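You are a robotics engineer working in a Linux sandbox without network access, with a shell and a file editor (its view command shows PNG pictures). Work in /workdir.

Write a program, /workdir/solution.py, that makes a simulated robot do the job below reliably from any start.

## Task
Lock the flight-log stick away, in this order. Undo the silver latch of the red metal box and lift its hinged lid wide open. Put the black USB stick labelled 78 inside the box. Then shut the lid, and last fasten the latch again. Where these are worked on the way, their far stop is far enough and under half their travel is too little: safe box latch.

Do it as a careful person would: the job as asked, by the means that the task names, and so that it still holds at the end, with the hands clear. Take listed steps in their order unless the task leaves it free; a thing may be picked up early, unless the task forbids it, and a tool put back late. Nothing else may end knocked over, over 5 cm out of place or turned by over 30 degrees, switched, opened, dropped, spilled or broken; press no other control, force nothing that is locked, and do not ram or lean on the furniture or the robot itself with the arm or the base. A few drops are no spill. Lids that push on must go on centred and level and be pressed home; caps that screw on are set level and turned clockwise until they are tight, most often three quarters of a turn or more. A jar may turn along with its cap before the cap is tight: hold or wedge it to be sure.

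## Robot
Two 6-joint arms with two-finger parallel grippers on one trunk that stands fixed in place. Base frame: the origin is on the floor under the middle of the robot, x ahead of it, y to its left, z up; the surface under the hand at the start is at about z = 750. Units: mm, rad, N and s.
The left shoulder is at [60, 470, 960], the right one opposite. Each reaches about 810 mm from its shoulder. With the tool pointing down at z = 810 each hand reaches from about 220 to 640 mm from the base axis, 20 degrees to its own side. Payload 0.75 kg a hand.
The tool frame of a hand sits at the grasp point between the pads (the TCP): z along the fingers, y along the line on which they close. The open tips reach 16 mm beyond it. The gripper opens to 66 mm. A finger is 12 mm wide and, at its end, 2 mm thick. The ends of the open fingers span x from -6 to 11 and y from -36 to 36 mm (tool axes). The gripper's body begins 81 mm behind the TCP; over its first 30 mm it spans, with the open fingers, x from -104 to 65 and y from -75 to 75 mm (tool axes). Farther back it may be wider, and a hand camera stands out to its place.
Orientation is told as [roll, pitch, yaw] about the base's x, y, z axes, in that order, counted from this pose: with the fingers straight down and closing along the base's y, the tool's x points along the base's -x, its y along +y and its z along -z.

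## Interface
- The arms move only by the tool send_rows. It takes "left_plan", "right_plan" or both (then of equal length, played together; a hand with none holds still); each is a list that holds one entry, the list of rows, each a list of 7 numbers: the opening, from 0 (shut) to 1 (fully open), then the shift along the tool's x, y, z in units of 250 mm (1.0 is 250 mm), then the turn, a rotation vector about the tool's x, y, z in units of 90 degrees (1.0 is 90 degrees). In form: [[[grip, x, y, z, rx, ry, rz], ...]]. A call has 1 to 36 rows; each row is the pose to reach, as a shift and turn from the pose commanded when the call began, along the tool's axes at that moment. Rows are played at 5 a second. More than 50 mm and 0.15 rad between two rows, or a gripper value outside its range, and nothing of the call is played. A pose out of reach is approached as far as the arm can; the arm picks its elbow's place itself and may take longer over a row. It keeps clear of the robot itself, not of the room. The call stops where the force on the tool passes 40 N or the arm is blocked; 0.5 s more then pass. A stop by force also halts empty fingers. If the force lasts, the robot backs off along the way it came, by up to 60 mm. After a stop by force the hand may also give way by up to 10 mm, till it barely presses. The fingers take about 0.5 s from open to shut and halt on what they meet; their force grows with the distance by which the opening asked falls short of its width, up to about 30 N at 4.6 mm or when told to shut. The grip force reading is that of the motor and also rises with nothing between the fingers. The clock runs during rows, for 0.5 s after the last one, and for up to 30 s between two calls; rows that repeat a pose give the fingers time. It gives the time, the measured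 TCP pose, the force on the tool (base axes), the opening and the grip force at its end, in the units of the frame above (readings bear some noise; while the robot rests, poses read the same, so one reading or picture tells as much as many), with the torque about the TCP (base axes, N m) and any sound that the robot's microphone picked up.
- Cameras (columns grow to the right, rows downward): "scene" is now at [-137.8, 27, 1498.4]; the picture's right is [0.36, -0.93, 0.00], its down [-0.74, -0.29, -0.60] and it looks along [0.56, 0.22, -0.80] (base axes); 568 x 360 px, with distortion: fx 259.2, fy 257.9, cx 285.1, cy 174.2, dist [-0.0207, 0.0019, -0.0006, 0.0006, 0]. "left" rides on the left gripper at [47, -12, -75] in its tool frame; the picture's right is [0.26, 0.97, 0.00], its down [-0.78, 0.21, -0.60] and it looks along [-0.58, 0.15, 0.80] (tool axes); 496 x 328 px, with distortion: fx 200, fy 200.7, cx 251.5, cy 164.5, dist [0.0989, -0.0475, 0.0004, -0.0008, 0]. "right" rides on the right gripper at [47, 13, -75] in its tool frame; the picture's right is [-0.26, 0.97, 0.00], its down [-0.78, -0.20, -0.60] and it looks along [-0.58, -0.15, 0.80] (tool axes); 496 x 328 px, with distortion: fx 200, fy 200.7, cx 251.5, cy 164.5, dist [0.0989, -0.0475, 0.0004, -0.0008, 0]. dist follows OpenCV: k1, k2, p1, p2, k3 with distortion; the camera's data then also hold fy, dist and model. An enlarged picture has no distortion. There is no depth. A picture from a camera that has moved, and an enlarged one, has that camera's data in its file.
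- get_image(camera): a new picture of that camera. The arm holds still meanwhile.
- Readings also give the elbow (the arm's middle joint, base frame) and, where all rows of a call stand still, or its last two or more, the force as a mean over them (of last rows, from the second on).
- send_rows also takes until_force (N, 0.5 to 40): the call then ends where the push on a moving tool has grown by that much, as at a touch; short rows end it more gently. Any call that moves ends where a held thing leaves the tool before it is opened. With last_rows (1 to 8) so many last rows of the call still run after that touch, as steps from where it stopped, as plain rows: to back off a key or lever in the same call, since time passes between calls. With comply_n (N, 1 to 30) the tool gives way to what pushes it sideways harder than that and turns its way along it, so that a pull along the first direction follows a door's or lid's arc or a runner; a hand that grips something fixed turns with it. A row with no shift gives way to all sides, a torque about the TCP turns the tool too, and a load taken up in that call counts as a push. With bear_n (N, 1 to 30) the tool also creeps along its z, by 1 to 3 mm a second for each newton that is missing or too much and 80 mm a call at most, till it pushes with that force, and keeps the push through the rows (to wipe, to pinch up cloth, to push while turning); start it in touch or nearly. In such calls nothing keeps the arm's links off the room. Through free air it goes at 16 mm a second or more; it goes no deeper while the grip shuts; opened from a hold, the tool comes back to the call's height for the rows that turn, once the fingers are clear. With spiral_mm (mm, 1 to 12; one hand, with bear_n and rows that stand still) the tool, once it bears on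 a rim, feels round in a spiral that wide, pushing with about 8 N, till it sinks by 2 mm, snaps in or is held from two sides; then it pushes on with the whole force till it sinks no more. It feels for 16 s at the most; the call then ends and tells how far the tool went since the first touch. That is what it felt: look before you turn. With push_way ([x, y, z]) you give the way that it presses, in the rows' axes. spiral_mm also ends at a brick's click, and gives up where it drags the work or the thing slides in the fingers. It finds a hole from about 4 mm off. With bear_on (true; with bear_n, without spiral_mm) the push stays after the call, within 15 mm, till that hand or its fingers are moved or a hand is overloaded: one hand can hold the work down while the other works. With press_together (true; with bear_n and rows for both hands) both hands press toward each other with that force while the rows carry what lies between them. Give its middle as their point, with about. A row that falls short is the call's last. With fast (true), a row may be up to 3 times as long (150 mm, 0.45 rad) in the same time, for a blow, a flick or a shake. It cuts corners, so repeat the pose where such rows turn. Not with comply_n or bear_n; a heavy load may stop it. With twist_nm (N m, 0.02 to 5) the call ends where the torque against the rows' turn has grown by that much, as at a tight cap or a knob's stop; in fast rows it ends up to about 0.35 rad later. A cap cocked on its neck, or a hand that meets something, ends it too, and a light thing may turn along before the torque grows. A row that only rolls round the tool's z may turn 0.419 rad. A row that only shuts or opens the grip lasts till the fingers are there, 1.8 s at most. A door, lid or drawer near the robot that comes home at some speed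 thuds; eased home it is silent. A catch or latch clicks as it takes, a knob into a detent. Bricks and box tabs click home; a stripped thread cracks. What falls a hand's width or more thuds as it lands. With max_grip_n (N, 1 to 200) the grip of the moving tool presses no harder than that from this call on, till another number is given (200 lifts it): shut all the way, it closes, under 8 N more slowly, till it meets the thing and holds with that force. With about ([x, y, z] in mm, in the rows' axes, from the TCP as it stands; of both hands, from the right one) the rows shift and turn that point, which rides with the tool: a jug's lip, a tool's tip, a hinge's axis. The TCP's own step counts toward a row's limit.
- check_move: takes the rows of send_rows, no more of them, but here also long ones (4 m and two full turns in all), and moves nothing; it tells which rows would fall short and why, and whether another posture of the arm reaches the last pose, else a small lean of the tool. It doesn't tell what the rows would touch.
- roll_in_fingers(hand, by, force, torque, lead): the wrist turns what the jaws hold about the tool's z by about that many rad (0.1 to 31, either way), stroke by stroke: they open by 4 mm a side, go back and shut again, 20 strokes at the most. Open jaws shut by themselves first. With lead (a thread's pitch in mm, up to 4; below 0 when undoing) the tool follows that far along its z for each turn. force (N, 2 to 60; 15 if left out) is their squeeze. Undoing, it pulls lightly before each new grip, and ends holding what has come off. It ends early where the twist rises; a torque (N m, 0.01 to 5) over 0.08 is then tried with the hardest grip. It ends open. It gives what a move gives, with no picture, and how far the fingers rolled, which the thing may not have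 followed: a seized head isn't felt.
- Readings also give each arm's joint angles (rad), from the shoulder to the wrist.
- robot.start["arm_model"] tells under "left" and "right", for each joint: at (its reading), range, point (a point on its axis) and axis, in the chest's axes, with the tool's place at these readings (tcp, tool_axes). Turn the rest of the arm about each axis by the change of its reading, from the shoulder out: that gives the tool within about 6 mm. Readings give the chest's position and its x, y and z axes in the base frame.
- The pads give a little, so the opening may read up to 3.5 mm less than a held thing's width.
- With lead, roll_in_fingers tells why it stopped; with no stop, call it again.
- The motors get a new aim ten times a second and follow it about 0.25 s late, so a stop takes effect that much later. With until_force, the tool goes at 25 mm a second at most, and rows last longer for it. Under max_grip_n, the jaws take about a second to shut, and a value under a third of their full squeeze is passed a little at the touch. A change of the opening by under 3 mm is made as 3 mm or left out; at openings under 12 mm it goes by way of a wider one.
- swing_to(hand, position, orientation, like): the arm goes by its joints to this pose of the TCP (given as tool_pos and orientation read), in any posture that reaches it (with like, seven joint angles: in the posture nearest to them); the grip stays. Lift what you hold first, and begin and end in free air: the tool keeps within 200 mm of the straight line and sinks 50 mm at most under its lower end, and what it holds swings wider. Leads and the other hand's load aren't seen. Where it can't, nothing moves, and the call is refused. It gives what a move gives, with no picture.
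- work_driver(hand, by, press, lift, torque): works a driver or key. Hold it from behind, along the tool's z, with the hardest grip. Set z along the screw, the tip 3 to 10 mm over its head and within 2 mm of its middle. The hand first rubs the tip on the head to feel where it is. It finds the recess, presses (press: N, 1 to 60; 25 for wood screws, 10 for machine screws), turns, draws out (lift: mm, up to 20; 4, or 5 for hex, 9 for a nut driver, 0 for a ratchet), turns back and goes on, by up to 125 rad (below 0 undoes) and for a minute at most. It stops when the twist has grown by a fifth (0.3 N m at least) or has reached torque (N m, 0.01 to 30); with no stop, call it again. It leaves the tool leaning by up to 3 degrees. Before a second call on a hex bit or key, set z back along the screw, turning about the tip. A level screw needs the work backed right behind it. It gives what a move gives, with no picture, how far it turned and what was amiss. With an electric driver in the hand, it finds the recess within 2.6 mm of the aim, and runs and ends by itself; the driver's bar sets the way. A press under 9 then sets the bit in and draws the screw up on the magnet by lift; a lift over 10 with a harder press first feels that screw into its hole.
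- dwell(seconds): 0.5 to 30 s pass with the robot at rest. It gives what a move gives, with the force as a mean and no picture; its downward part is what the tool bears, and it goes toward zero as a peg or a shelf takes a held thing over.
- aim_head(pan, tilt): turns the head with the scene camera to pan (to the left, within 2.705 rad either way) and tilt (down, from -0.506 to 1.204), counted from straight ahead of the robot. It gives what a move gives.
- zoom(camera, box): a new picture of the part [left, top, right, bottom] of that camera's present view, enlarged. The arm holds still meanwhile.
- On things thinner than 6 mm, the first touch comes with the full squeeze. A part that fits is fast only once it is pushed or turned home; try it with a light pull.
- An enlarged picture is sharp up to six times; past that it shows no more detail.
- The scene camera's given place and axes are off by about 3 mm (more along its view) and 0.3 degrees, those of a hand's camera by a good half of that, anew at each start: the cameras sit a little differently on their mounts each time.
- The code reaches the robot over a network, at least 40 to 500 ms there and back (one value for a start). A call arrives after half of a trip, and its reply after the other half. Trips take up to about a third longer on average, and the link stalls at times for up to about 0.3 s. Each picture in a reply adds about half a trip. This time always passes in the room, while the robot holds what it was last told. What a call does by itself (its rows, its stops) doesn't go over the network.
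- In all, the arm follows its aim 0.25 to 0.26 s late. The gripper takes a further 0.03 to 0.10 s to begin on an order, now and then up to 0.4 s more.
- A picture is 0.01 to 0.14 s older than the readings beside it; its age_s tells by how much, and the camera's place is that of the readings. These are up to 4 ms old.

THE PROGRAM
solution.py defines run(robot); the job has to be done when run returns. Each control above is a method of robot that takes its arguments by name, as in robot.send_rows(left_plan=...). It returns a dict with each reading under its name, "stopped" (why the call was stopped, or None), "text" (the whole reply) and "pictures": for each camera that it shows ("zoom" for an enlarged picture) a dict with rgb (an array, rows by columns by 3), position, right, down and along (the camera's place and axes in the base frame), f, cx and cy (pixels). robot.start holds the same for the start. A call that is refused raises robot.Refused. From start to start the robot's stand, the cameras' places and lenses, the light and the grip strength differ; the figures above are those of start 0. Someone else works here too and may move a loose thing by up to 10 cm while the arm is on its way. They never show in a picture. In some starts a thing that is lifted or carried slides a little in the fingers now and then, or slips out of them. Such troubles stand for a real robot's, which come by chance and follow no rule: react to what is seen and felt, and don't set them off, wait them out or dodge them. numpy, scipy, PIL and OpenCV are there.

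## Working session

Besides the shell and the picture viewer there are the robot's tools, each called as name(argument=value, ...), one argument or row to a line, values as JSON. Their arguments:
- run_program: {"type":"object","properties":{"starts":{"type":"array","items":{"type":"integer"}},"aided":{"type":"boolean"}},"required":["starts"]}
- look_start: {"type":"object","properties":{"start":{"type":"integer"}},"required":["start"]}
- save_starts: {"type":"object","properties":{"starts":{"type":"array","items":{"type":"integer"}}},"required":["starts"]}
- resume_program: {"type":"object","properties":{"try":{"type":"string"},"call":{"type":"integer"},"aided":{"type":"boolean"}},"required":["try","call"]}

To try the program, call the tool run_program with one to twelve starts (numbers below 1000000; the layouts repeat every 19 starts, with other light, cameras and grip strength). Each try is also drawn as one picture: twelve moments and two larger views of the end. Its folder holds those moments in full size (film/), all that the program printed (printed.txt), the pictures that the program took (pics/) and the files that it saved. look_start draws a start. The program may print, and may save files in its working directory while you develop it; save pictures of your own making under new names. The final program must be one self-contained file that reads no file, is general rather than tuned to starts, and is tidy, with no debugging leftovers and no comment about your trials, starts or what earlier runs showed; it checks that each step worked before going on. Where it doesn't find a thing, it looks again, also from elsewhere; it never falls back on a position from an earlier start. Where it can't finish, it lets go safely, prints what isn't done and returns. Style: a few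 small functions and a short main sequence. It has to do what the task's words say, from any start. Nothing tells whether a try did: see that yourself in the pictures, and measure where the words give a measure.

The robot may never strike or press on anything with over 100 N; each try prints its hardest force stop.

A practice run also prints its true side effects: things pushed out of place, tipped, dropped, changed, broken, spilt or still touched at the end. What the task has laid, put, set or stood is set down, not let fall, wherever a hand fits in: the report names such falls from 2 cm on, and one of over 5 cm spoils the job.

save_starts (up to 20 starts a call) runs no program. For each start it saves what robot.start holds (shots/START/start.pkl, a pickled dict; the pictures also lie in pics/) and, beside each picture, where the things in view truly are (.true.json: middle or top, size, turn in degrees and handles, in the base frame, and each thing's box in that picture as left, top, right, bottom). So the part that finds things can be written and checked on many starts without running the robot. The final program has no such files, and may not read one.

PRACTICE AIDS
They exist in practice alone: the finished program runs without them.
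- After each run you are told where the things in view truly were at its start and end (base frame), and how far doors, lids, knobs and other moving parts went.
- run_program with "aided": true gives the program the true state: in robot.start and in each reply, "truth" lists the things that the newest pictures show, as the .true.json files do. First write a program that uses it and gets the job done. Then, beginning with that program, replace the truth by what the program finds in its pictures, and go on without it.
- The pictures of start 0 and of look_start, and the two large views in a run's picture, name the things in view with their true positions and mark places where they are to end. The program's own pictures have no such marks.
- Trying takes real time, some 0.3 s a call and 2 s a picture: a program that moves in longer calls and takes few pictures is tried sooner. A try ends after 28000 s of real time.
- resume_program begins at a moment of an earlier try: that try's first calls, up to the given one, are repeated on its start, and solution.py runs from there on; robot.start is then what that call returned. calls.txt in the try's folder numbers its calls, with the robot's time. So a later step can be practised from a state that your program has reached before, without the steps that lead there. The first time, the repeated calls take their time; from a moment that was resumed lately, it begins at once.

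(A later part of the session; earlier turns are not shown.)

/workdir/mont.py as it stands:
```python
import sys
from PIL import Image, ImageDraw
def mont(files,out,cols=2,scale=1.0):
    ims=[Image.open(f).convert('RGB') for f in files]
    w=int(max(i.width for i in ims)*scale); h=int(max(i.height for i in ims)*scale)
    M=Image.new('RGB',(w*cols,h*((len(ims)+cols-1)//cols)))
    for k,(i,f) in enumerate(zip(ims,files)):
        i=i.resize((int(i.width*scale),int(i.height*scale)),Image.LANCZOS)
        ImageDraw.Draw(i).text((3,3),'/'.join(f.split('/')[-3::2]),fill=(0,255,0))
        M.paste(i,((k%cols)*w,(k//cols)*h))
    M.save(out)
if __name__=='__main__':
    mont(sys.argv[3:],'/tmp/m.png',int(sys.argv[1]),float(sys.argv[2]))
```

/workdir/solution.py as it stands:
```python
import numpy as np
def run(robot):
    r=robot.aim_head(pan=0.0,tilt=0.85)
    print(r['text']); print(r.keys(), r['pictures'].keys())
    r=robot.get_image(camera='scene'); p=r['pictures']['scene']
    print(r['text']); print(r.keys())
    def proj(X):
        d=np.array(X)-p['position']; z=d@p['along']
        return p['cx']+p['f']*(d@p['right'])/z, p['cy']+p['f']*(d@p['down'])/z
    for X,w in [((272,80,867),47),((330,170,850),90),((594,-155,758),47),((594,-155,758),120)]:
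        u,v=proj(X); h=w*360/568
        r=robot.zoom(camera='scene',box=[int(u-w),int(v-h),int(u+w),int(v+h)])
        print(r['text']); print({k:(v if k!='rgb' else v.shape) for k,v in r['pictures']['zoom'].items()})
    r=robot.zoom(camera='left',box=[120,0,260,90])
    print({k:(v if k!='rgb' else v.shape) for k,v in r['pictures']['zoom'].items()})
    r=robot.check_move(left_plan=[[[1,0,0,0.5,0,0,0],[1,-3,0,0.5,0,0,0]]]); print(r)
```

View /tmp/m.png

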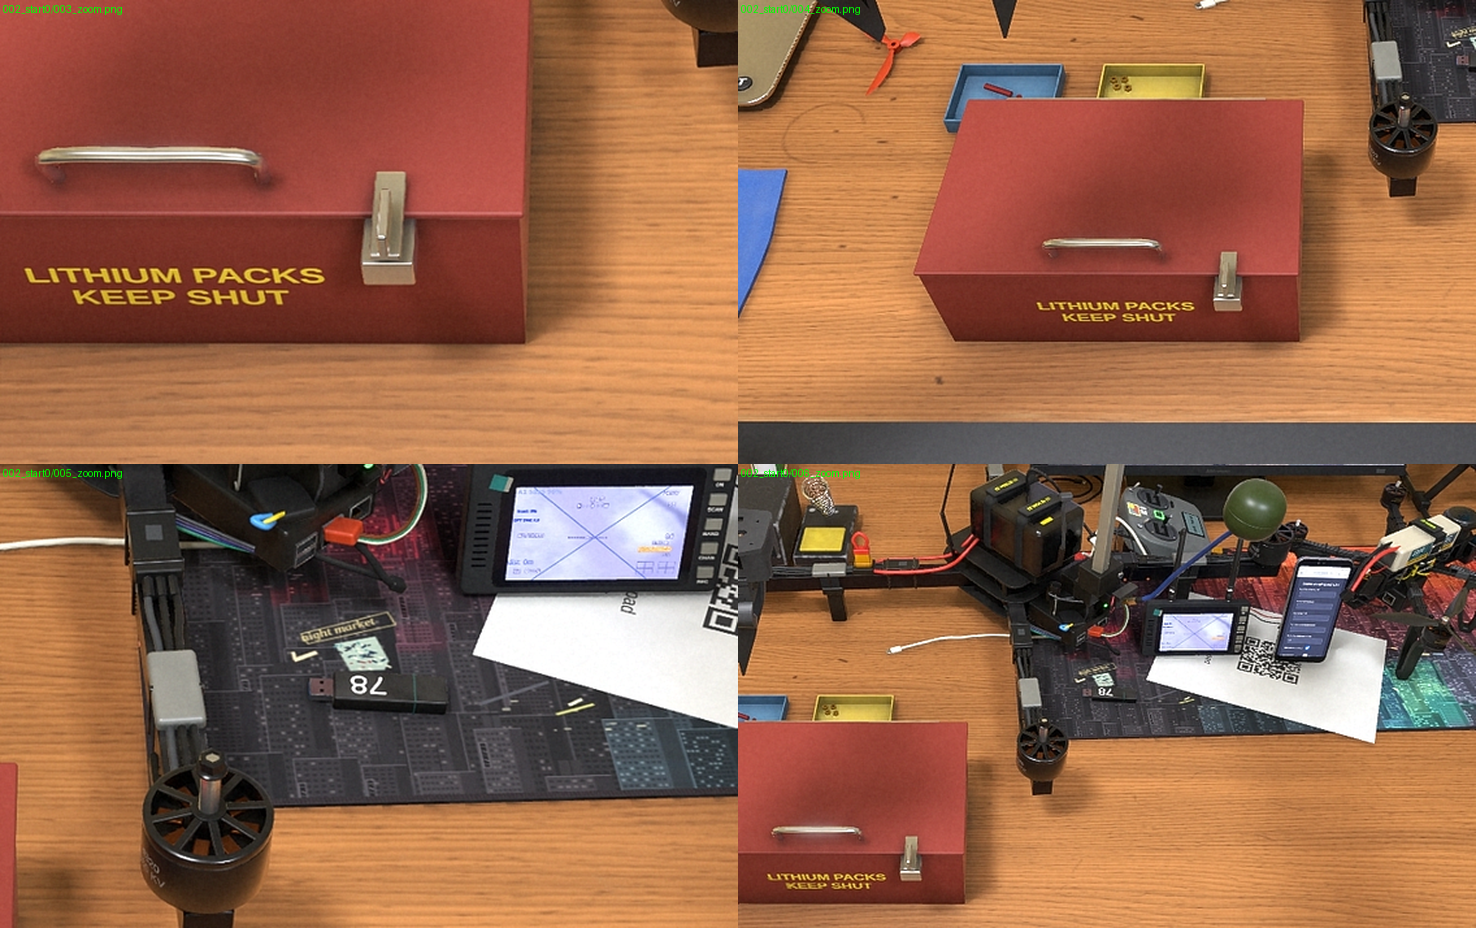

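View /workdir/runs/002_start0/film.png

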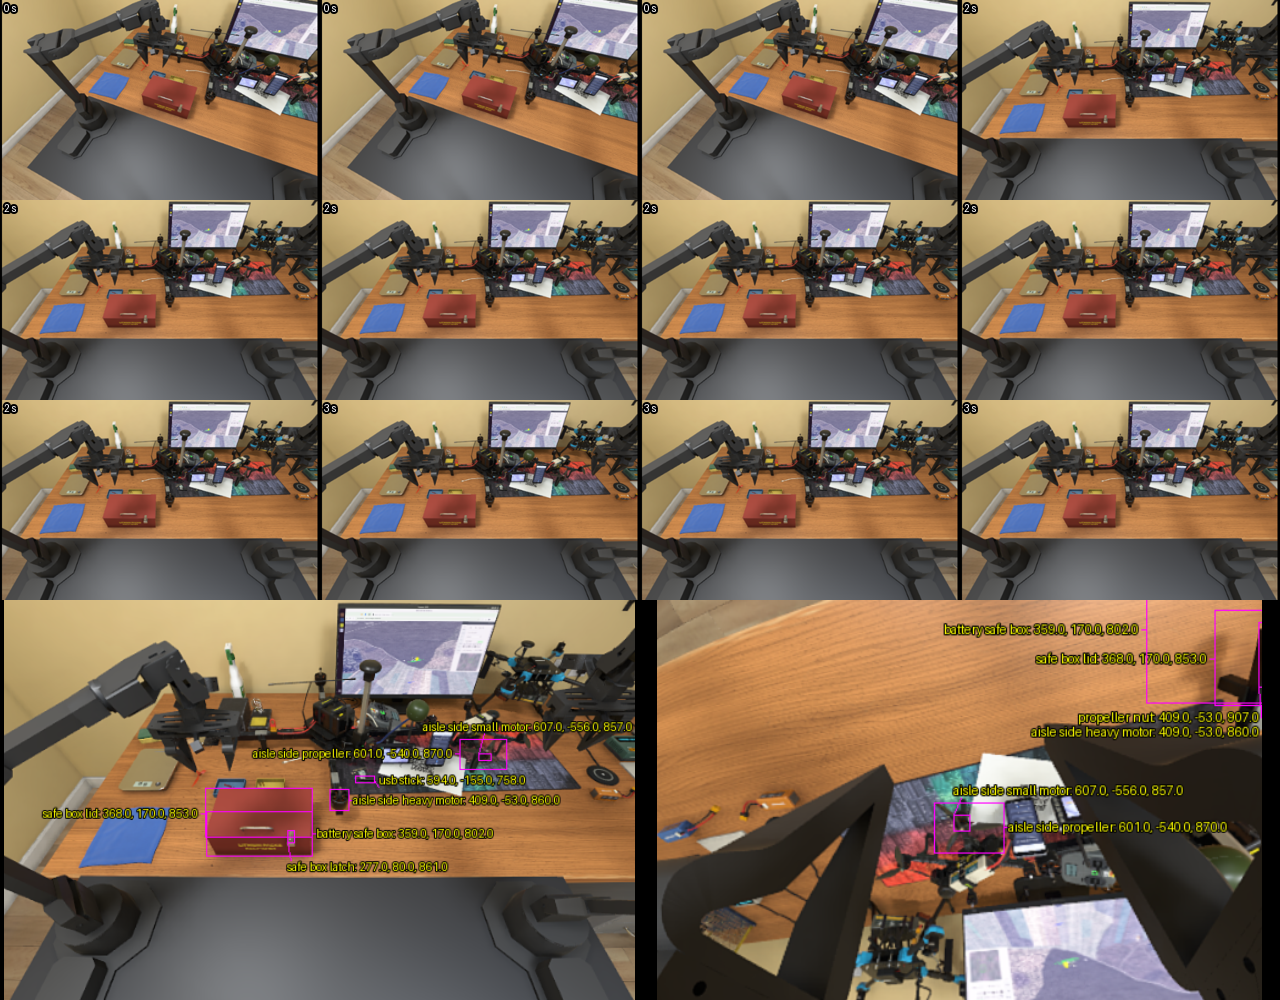

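```bash
cd /workdir; mkdir -p dev; cat > dev/base.py <<'E'
import numpy as np, cv2, pickle
from scipy.spatial.transform import Rotation as Rot
DOWN=np.diag([-1.,1.,-1.])
def ori(r,p,y): return Rot.from_euler('xyz',[r,p,y],degrees=True).as_matrix()@DOWN
class Arm:
    def __init__(s,robot,side):
        s.robot=robot; s.side=side; s.r=robot.start; s.grip=min(1,s.r[side+'_gripper_width']/66)
        s.cp,s.cR=s.pos.copy(),s.R.copy()
    @property
    def pos(s): return np.array(s.r[s.side+'_tool_pos'])
    @property
    def R(s): return Rot.from_euler('xyz',s.r[s.side+'_orientation']).as_matrix()@DOWN
    def play(s,poses,**kw):
        for k in range(0,len(poses),36):
            rows=[[g,*(s.cR.T@(p-s.cp)/250),*(Rot.from_matrix(s.cR.T@R).as_rotvec()/(np.pi/2))] for p,R,g in poses[k:k+36]]
            rows=[[float(x) for x in r] for r in rows]
            s.r=s.robot.send_rows(**{s.side+'_plan':[rows]},**kw)
            s.cp,s.cR,s.grip=poses[k:k+36][-1]
            if s.r['stopped']:
                print('STOP',s.r['stopped']); s.cp,s.cR=s.pos.copy(),s.R.copy(); break
        return s.r
    def line(s,p,R=None,grip=None,step=30,ang=0.12):
        p=np.array(p,float); R=s.cR if R is None else R; grip=s.grip if grip is None else grip
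        v=Rot.from_matrix(R@s.cR.T).as_rotvec()
        n=int(max(1,np.ceil(np.linalg.norm(p-s.cp)/step),np.ceil(np.linalg.norm(v)/ang)))
        return [(s.cp+(p-s.cp)*i/n,Rot.from_rotvec(v*i/n).as_matrix()@s.cR,grip) for i in range(1,n+1)]
    def go(s,p,R=None,grip=None,step=30,ang=0.12,hold=0,**kw):
        P=s.line(p,R,grip,step,ang); s.play(P+P[-1:]*hold,**kw); s.rep()
    def rep(s,tag=''):
        print(tag,s.side,'t',s.r['t'],'cmd',s.cp.round(1),'err',(s.pos-s.cp).round(1),'rot',np.degrees(Rot.from_matrix(s.R@s.cR.T).as_rotvec()).round(1),'F',s.r[s.side+'_wrist_force'],'M',s.r[s.side+'_moment'],'w',s.r[s.side+'_gripper_width'],s.r[s.side+'_grasp_force'],'pics',list(s.r['pictures']), [v for k,v in s.r.items() if 'sound' in k])
def proj(p,X):
    d=np.array(X)-p['position']; z=d@p['along']
    return p['cx']+p['f']*(d@p['right'])/z, p['cy']+p['f']*(d@p['down'])/z
def zoomat(robot,p,cam,X,w):
    u,v=proj(p,X); H,W=p['rgb'].shape[:2]; h=w*H/W
    u=np.clip(u,w,W-w); v=np.clip(v,h,H-h)
    return robot.zoom(camera=cam,box=[int(u-w),int(v-h),int(u+w),int(v+h)])
def truth(robot):
    return {t['name']:t for t in robot.start.get('truth',[])}
E
cat > dev/e1.py <<'E'
def run(robot):
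    L=Arm(robot,'left'); Rr=Arm(robot,'right')
    robot.aim_head(pan=0.0,tilt=0.85)
    p=robot.get_image(camera='scene')['pictures']['scene']
    L.go([272,80,1000],ori(0,0,0)); print(L.r['text'])
    robot.get_image(camera='left')
    zoomat(robot,p,'scene',[272,80,1070],130)
    L.go([272,80,930],ori(0,0,0))
    robot.get_image(camera='left')
    L.go([272,80,900],ori(0,0,0),grip=0.4)
    robot.get_image(camera='left')
    zoomat(robot,p,'scene',[272,80,900],47)
    L.go([272,80,1000],ori(0,0,-90))
    robot.get_image(camera='left')
    zoomat(robot,p,'scene',[272,80,1070],130)
    L.go([291,170,930],ori(0,0,-90),grip=0)
    robot.get_image(camera='left')
    zoomat(robot,p,'scene',[291,170,960],70)
    L.go([291,170,1100],ori(0,0,-90),grip=1)
    Rr.go([400,-200,1150],ori(0,0,0))
    Rr.go([500,-200,1000],ori(0,-20,0))
    robot.get_image(camera='right')
    Rr.go([560,-155,870],ori(0,-20,0))
    robot.get_image(camera='right')
    robot.get_image(camera='scene')
E
cat dev/base.py dev/e1.py > solution.py
```

```text
(no output)
```

run_program(
  starts=[0],
  aided=true,
)

```text
start 0: the program ran to its end; ended at 23 s after 23 calls; force stops 0; side effects: none; picture: runs/003_start0/film.png
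truly, at the start (base frame, mm): safe box latch middle [277.0, 80.0, 861.0], turned to 0.0 degrees (shut 0.0, open 90.0); safe box lid middle [368.0, 170.0, 853.0], turned to -0.0 degrees (shut 0.0, open 100.0); usb stick middle [594.0, -155.0, 758.0], turned -4.0 degrees; battery safe box middle [359.0, 170.0, 802.0], turned -90.0 degrees; propeller nut middle [409.0, -53.0, 907.0], turned -90.0 degrees; aisle side heavy motor middle [409.0, -53.0, 860.0], turned to -0.0 degrees (shut 0.0, open 360.0); aisle side propeller middle [601.0, -540.0, 870.0], turned -90.0 degrees; aisle side small motor middle [607.0, -556.0, 857.0], turned to 0.0 degrees (shut 0.0, open 360.0)
truly, at the end (base frame, mm): safe box latch middle [277.0, 80.0, 861.0], turned to 0.0 degrees (shut 0.0, open 90.0); safe box lid middle [368.0, 170.0, 853.0], turned to -0.0 degrees (shut 0.0, open 100.0); usb stick middle [594.0, -155.0, 758.0], turned -4.0 degrees; aisle side heavy motor middle [409.0, -53.0, 860.0], turned to -0.0 degrees (shut 0.0, open 360.0); outer whip aerial middle [711.0, -242.0, 877.0], turned to -0.0 degrees (shut 0.0, open 75.0); video receiver middle [688.0, -278.0, 793.0], turned -89.0 degrees; heavy drone middle [770.0, -25.0, 952.0], turned -90.0 degrees; white data lead middle [742.0, -38.0, 754.0]; marker sheet middle [667.0, -387.0, 753.0], its own corners [[627.0, -210.0, 753.0], [513.0, -484.0, 753.0], [707.0, -565.0, 753.0], [821.0, -290.0, 754.0]], 100% lying open; phone middle [680.0, -426.0, 828.0], turned -93.0 degrees; battery safe box middle [359.0, 170.0, 802.0], turned -90.0 degrees; inner heavy motor middle [785.0, -386.0, 864.0], turned to -0.0 degrees (shut 0.0, open 360.0); white data plug middle [686.0, 140.0, 752.0], turned -90.0 degrees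; yellow parts tray middle [545.0, 180.0, 759.0], turned -90.0 degrees; inner small motor middle [821.0, -432.0, 857.0], turned to 0.0 degrees (shut 0.0, open 360.0); radio transmitter middle [919.0, -258.0, 794.0], turned -90.0 degrees
truly, parts that move: safe box latch turns from 0 (shut) to 90 (open) degrees: 0 at the start, 0 to 0 on the way, 0 at the end; safe box lid turns from 0 (shut) to 100 (open) degrees: -0 at the start, -0 to -0 on the way, -0 at the end; aisle side heavy motor turns from 0 (shut) to 360 (open) degrees: -0 at the start, -0 to -0 on the way, -0 at the end; aisle side small motor turns from 0 (shut) to 360 (open) degrees: 0 at the start, 0 to 0 on the way, 0 at the end; outer whip aerial turns from 0 (shut) to 75 (open) degrees: -0 at the start, -0 to -0 on the way, -0 at the end; inner whip aerial turns from 0 (shut) to 75 (open) degrees: -0 at the start, -0 to -0 on the way, -0 at the end; inner heavy motor turns from 0 (shut) to 360 (open) degrees: -0 at the start, -0 to -0 on the way, -0 at the end; inner small motor turns from 0 (shut) to 360 (open) degrees: 0 at the start, 0 to 0 on the way, 0 at the end
 left t 3.7 cmd [ 272.   80. 1000.] err [-0.5  4.2  2.2] rot [ 0.2 -0.   0. ] F [-8.3, 14.9, -5.5] M [0.29, 0.3, 0.01] w 66.0 0.1 pics [] []
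t: 3.7
left_tool_pos: [271.5, 84.2, 1002.2]
left_orientation: [0.003, 0.0, 0.0]
left_wrist_force: [-8.3, 14.9, -5.5]
left_moment: [0.29, 0.3, 0.01]
left_gripper_width: 66.0
left_grasp_force: 0.1
left_joint angles: [1.07, 0.288, 0.0, 1.381, 0.0, 1.478, 1.068]
left_elbow: [128.1, 345.0, 1231.0]
right_tool_pos: [300.5, -469.3, 1158.4]
right_orientation: [0.002, 0.007, -0.002]
right_wrist_force: [-2.9, 1.3, -3.3]
right_moment: [-0.11, -0.18, -0.04]
right_gripper_width: 66.0
right_grasp_force: 0.1
right_joint angles: [0.0, -0.335, 0.0, 1.583, 0.003, 1.901, 0.002]
right_elbow: [16.8, -470.1, 1262.9]
left joints allow a turn about the tool's z of: [4.014, -1.92]
chest position: [0.0, -0.2, 960.0]
chest axes: [[1.0, 0.0, 0.0], [0.0, 1.0, 0.0], [0.0, 0.0, 1.0]]
head pan, tilt: [-0.002, 0.852]
 left t 5.5 cmd [272.  80. 930.] err [ 1.5 -1.4  7.4] rot [-0.6 -0.4 -0. ] F [1.8, -2.6, 5.9] M [0.22, 0.22, -0.01] w 66.0 0.0 pics [] []
 left t 7.1 cmd [272.  80. 900.] err [ 1.8 -1.9  8.2] rot [-0.3 -0.3 -0.1] F [1.3, -3.0, 5.7] M [0.35, 0.21, -0.01] w 26.0 0.0 pics [] []
 left t 11.1 cmd [ 272.   80. 1000.] err [ -0.2   0.9 -15.3] rot [2.  0.6 0.6] F [0.2, 2.0, -8.7] M [-0.36, -0.05, 0.06] w 26.0 0.0 pics [] []
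 left t 13.1 cmd [291. 170. 930.] err [ 0.9 -1.6 -6.8] rot [ 1.2  0.8 -0.1] F [9.9, -13.8, -0.7] M [0.27, 0.07, -0.01] w 0.0 23.7 pics [] []
 left t 15.6 cmd [ 291.  170. 1100.] err [-0.2  0.7 -8.3] rot [0.9 0.5 0.1] F [-3.0, 3.6, -10.0] M [-0.28, -0.21, 0.03] w 66.0 0.0 pics [] []
 right t 18.3 cmd [ 400. -200. 1150.] err [-1.4 -1.9 -1.6] rot [-0.3  0.2  0.1] F [-17.8, -14.1, -16.7] M [0.24, -0.18, 0.08] w 66.0 0.0 pics [] []
 right t 20.4 cmd [ 500. -200. 1000.] err [-0.1  1.6  4.3] rot [-0.4  0.   0.3] F [2.2, 2.5, 7.0] M [-0.1, 0.28, -0.05] w 66.0 0.1 pics [] []
 right t 22.5 cmd [ 560. -155.  870.] err [-4.5 -1.8 -2.8] rot [-1.   0.8  0.3] F [-17.7, -12.1, 1.1] M [-0.18, 0.31, -0.08] w 66.0 0.1 pics [] []
```

```bash
cd /workdir; ls runs/003_start0/pics/*.png; python3 mont.py 3 1.1 $(ls runs/003_start0/pics/*.png | tail -n +5)
```

```text
runs/003_start0/pics/000_left.png
runs/003_start0/pics/000_right.png
runs/003_start0/pics/000_scene.png
runs/003_start0/pics/002_scene.png
runs/003_start0/pics/004_left.png
runs/003_start0/pics/005_zoom.png
runs/003_start0/pics/007_left.png
runs/003_start0/pics/010_left.png
runs/003_start0/pics/011_zoom.png
runs/003_start0/pics/013_left.png
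runs/003_start0/pics/014_zoom.png
runs/003_start0/pics/017_left.png
runs/003_start0/pics/018_zoom.png
runs/003_start0/pics/023_right.png
runs/003_start0/pics/025_right.png
runs/003_start0/pics/026_scene.png
```

View /tmp/m.png

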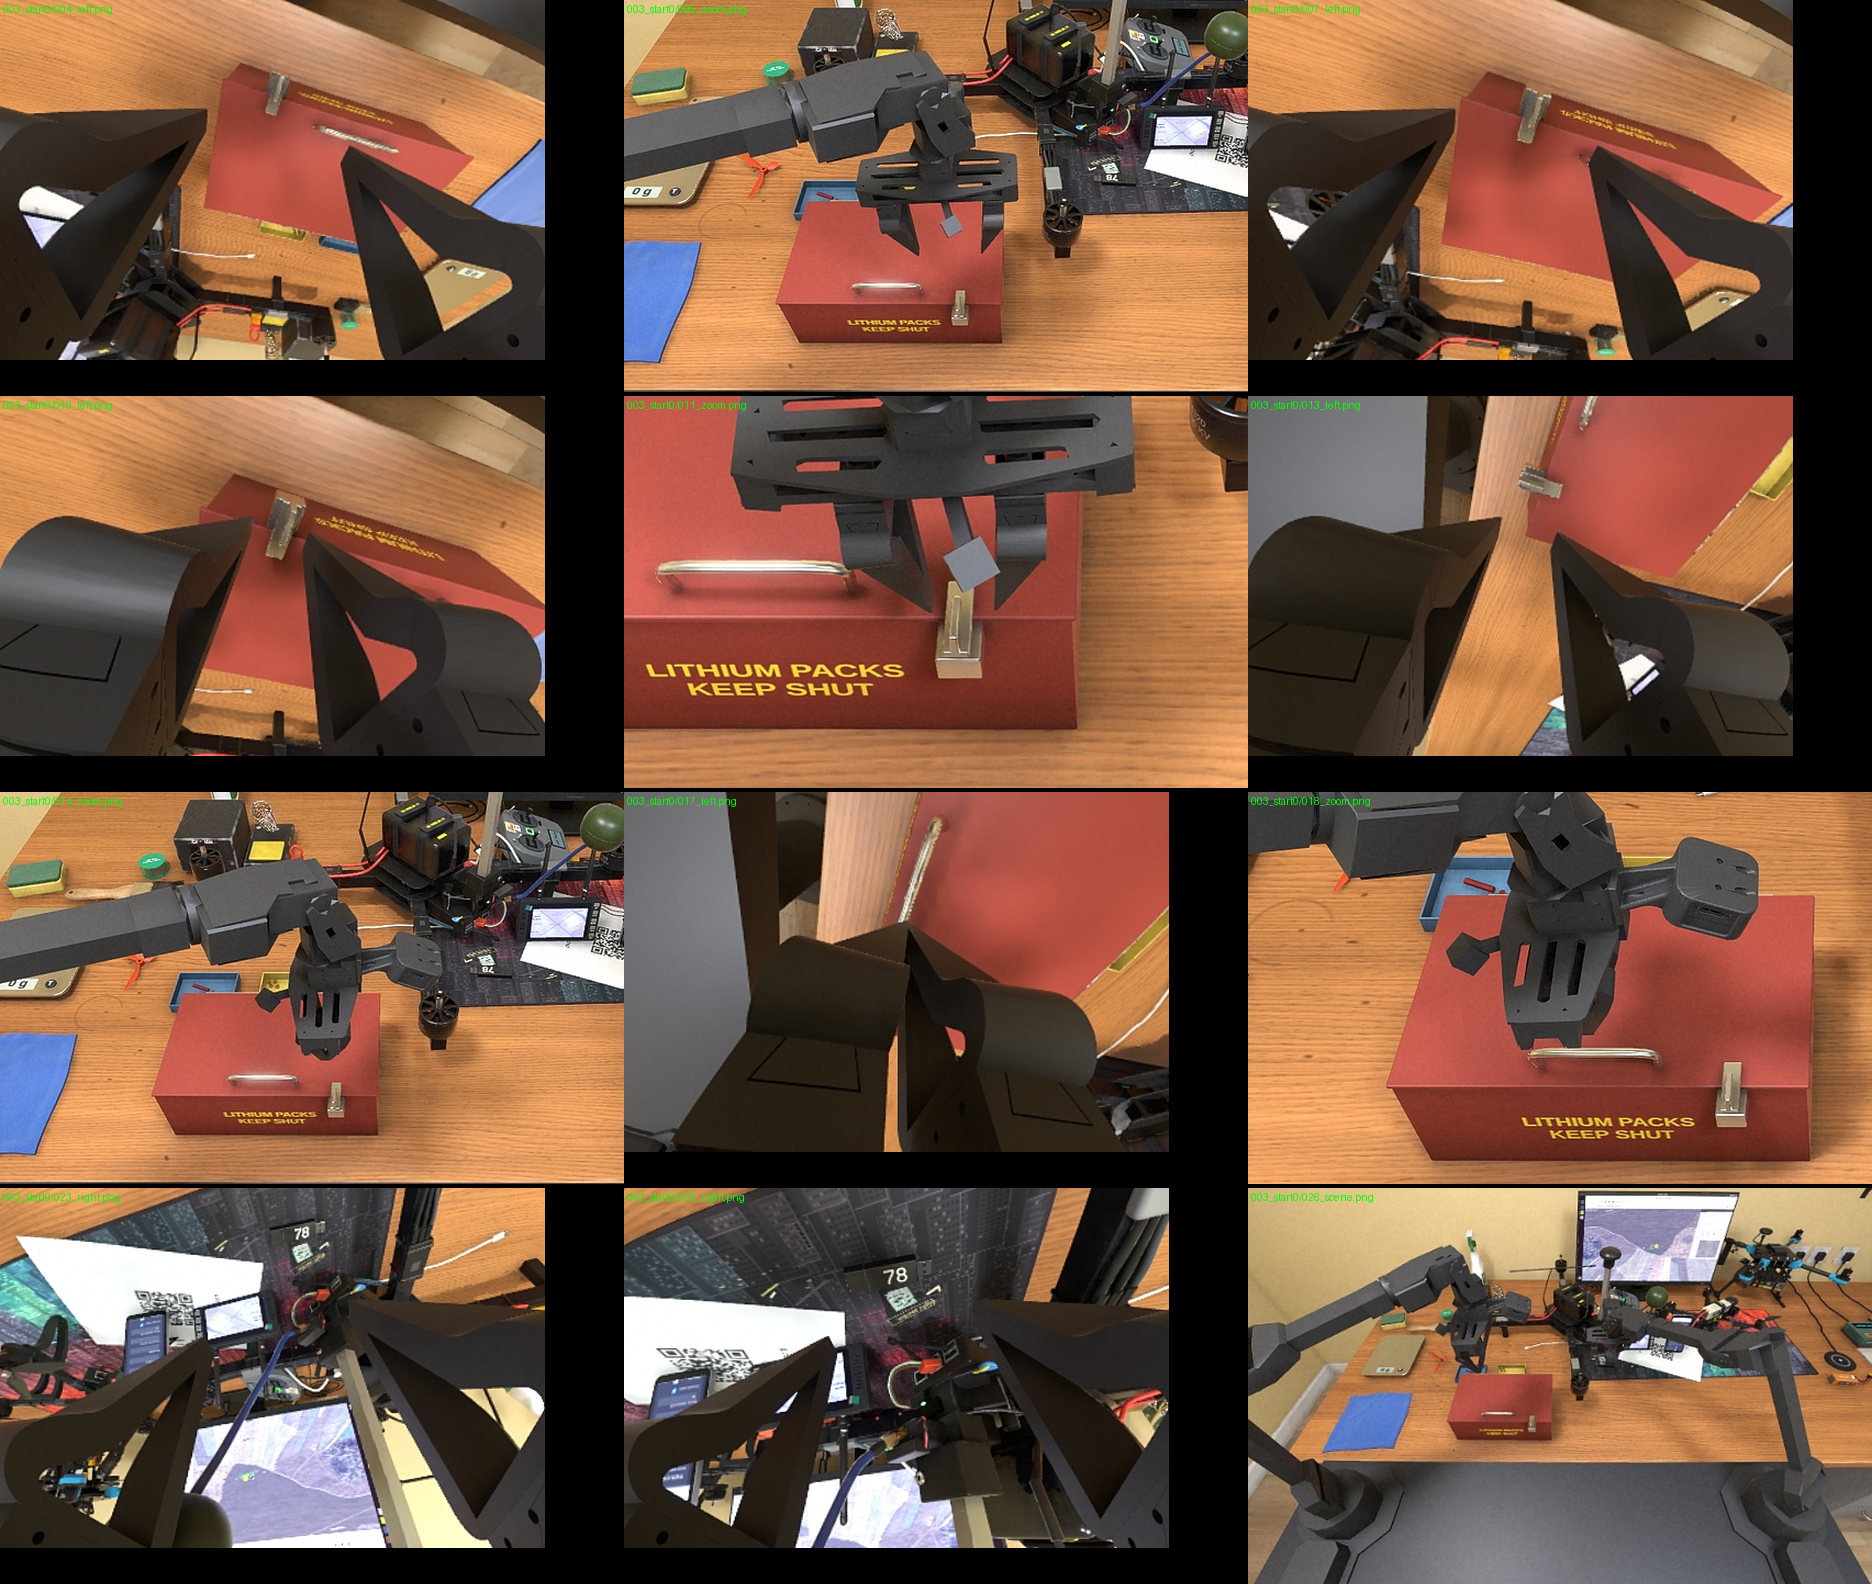

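```bash
cd /workdir; cat > dev/log.py <<'E'
import pickle as _pk
class Logged:
    def __init__(s,robot):
        s._r=robot; s.start=robot.start; s.Refused=robot.Refused; s.log=[('start',{},robot.start)]
    def __getattr__(s,n):
        f=getattr(s._r,n)
        def g(**kw):
            r=f(**kw); s.log.append((n,kw,r)); return r
        return g
    def note(s,*a): s.log.append(('note',a,None))
    def save(s): _pk.dump(s.log,open('log.pkl','wb'))
E
cat > dev/e2.py <<'E'
def run(robot):
    robot=Logged(robot)
    try: main(robot)
    finally: robot.save()
def main(robot):
    T=truth(robot); P=np.array(T['safe box latch']['pivot']); H=np.array(T['safe box lid']['handles'][0])
    L=Arm(robot,'left'); L.rep=lambda *a:robot.note('cmd',L.cp,L.cR,L.r)
    robot.aim_head(pan=0.1,tilt=0.9)
    p=robot.get_image(camera='scene')['pictures']['scene']
    zoomat(robot,p,'scene',H+[50,0,-40],90)
    zoomat(robot,p,'scene',P+[0,30,0],47)
    rng=np.random.default_rng(1)
    def shot(): robot.get_image(camera='left')
    L.go(P+[0,0,150],ori(0,0,0)); shot()
    L.go(P+[0,0,90]); shot()
    L.go(P+[0,0,60]); shot()
    robot.zoom(camera='left',box=[180,40,330,139])
    for d in [(10,0,60),(-10,0,60),(0,10,60),(0,-10,60),(0,0,80),(0,0,60)]:
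        L.go(P+d); shot()
    L.go(P+[0,0,70],ori(0,0,-45)); shot()
    L.go(P+[0,0,70],ori(0,0,-90)); shot()
    robot.zoom(camera='left',box=[180,40,330,139])
    L.go(H+[0,0,100],ori(0,0,-90)); shot()
    L.go(H+[0,0,60],ori(-25,0,0)@DOWN@ori(0,0,-90)); shot()
    L.go(H+[0,30,70]); shot()
    L.go(H+[0,0,100],ori(0,0,-90))
    for k in range(25):
        L.go(H+[0,0,110]+rng.uniform(-1,1,3)*(40 if k<8 else 10),hold=k%3)
    for k in range(8): L.go(L.cp+[0,0,3])
    for k in range(12): L.go(L.cp+[0,0,-3])
    for k in range(8): L.go(L.cp+[2,0,0])
    for k in range(8): L.go(L.cp+[-2,0,0])
    robot.note('dwell',robot.dwell(seconds=3))
E
cat dev/base.py dev/log.py dev/e2.py > solution.py
```

```text
(no output)
```

run_program(
  starts=[0,1,2],
  aided=true,
)

```text
start 0: the program ran to its end; ended at 90 s after 97 calls; force stops 0; side effects: none; picture: runs/004_start0/film.png
truly, at the start (base frame, mm): safe box latch middle [277.0, 80.0, 861.0], turned to 0.0 degrees (shut 0.0, open 90.0); safe box lid middle [368.0, 170.0, 853.0], turned to -0.0 degrees (shut 0.0, open 100.0); usb stick middle [594.0, -155.0, 758.0], turned -4.0 degrees; battery safe box middle [359.0, 170.0, 802.0], turned -90.0 degrees; propeller nut middle [409.0, -53.0, 907.0], turned -90.0 degrees; aisle side heavy motor middle [409.0, -53.0, 860.0], turned to -0.0 degrees (shut 0.0, open 360.0); aisle side propeller middle [601.0, -540.0, 870.0], turned -90.0 degrees; aisle side small motor middle [607.0, -556.0, 857.0], turned to 0.0 degrees (shut 0.0, open 360.0)
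truly, at the end (base frame, mm): safe box latch middle [277.0, 80.0, 861.0], turned to 0.0 degrees (shut 0.0, open 90.0); safe box lid middle [368.0, 170.0, 853.0], turned to -0.0 degrees (shut 0.0, open 100.0); usb stick middle [594.0, -155.0, 758.0], turned -4.0 degrees; battery safe box middle [359.0, 170.0, 802.0], turned -90.0 degrees; propeller nut middle [409.0, -53.0, 907.0], turned -90.0 degrees; aisle side heavy motor middle [409.0, -53.0, 860.0], turned to -0.0 degrees (shut 0.0, open 360.0); yellow parts tray middle [545.0, 180.0, 759.0], turned -90.0 degrees; blue parts tray middle [545.0, 320.0, 759.0], turned -90.0 degrees; aisle side propeller middle [601.0, -540.0, 870.0], turned -90.0 degrees; aisle side small motor middle [607.0, -556.0, 857.0], turned to 0.0 degrees (shut 0.0, open 360.0); white data plug middle [686.0, 140.0, 752.0], turned -90.0 degrees
truly, parts that move: safe box latch turns from 0 (shut) to 90 (open) degrees: 0 at the start, 0 to 0 on the way, 0 at the end; safe box lid turns from 0 (shut) to 100 (open) degrees: -0 at the start, -0 to -0 on the way, -0 at the end; aisle side heavy motor turns from 0 (shut) to 360 (open) degrees: -0 at the start, -0 to -0 on the way, -0 at the end; aisle side small motor turns from 0 (shut) to 360 (open) degrees: 0 at the start, 0 to 0 on the way, 0 at the end

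start 1: the program ran to its end; ended at 90 s after 97 calls; force stops 0; side effects: none; picture: runs/004_start1/film.png
truly, at the start (base frame, mm): safe box latch middle [227.0, 130.0, 861.0], turned to 0.0 degrees (shut 0.0, open 90.0); safe box lid middle [318.0, 220.0, 853.0], turned to -0.0 degrees (shut 0.0, open 100.0); usb stick middle [544.0, -105.0, 758.0], turned -4.0 degrees; aisle side propeller middle [551.0, -490.0, 870.0], turned -90.0 degrees; aisle side small motor middle [557.0, -506.0, 857.0], turned to 0.0 degrees (shut 0.0, open 360.0); battery safe box middle [309.0, 220.0, 802.0], turned -90.0 degrees; propeller nut middle [359.0, -3.0, 907.0], turned -90.0 degrees
truly, at the end (base frame, mm): safe box latch middle [227.0, 130.0, 861.0], turned to 0.0 degrees (shut 0.0, open 90.0); safe box lid middle [318.0, 220.0, 853.0], turned to -0.0 degrees (shut 0.0, open 100.0); usb stick middle [544.0, -105.0, 758.0], turned -4.0 degrees; battery safe box middle [309.0, 220.0, 802.0], turned -90.0 degrees; aisle side heavy motor middle [359.0, -3.0, 860.0], turned to -0.0 degrees (shut 0.0, open 360.0); yellow parts tray middle [495.0, 230.0, 759.0], turned -90.0 degrees; aisle side propeller middle [551.0, -490.0, 870.0], turned -90.0 degrees; aisle side small motor middle [557.0, -506.0, 857.0], turned to 0.0 degrees (shut 0.0, open 360.0)
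truly, parts that move: safe box latch turns from 0 (shut) to 90 (open) degrees: 0 at the start, 0 to 0 on the way, 0 at the end; safe box lid turns from 0 (shut) to 100 (open) degrees: -0 at the start, -0 to -0 on the way, -0 at the end; aisle side small motor turns from 0 (shut) to 360 (open) degrees: 0 at the start, 0 to 0 on the way, 0 at the end; aisle side heavy motor turns from 0 (shut) to 360 (open) degrees: -0 at the start, -0 to -0 on the way, -0 at the end

start 2: the program ran to its end; ended at 88 s after 97 calls; force stops 0; side effects: none; picture: runs/004_start2/film.png
truly, at the start (base frame, mm): safe box latch middle [227.0, 80.0, 861.0], turned to 0.0 degrees (shut 0.0, open 90.0); safe box lid middle [318.0, 170.0, 853.0], turned to -0.0 degrees (shut 0.0, open 100.0); usb stick middle [544.0, -155.0, 758.0], turned -4.0 degrees; battery safe box middle [309.0, 170.0, 802.0], turned -90.0 degrees; propeller nut middle [359.0, -53.0, 907.0], turned -90.0 degrees; aisle side propeller middle [551.0, -540.0, 870.0], turned -90.0 degrees; aisle side small motor middle [557.0, -556.0, 857.0], turned to 0.0 degrees (shut 0.0, open 360.0); blue parts tray middle [495.0, 320.0, 759.0], turned -90.0 degrees; yellow parts tray middle [495.0, 180.0, 759.0], turned -90.0 degrees; aisle side heavy motor middle [359.0, -53.0, 860.0], turned to -0.0 degrees (shut 0.0, open 360.0)
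truly, at the end (base frame, mm): safe box latch middle [227.0, 80.0, 861.0], turned to 0.0 degrees (shut 0.0, open 90.0); safe box lid middle [318.0, 170.0, 853.0], turned to -0.0 degrees (shut 0.0, open 100.0); usb stick middle [544.0, -155.0, 758.0], turned -4.0 degrees; battery safe box middle [309.0, 170.0, 802.0], turned -90.0 degrees; propeller nut middle [359.0, -53.0, 907.0], turned -90.0 degrees; aisle side heavy motor middle [359.0, -53.0, 860.0], turned to -0.0 degrees (shut 0.0, open 360.0); yellow parts tray middle [495.0, 180.0, 759.0], turned -90.0 degrees; blue parts tray middle [495.0, 320.0, 759.0], turned -90.0 degrees; aisle side propeller middle [551.0, -540.0, 870.0], turned -90.0 degrees; aisle side small motor middle [557.0, -556.0, 857.0], turned to 0.0 degrees (shut 0.0, open 360.0); white data plug middle [636.0, 140.0, 752.0], turned -90.0 degrees
truly, parts that move: safe box latch turns from 0 (shut) to 90 (open) degrees: 0 at the start, 0 to 0 on the way, 0 at the end; safe box lid turns from 0 (shut) to 100 (open) degrees: -0 at the start, -0 to -0 on the way, -0 at the end; aisle side small motor turns from 0 (shut) to 360 (open) degrees: 0 at the start, 0 to 0 on the way, 0 at the end; aisle side heavy motor turns from 0 (shut) to 360 (open) degrees: -0 at the start, -0 to -0 on the way, -0 at the end
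```

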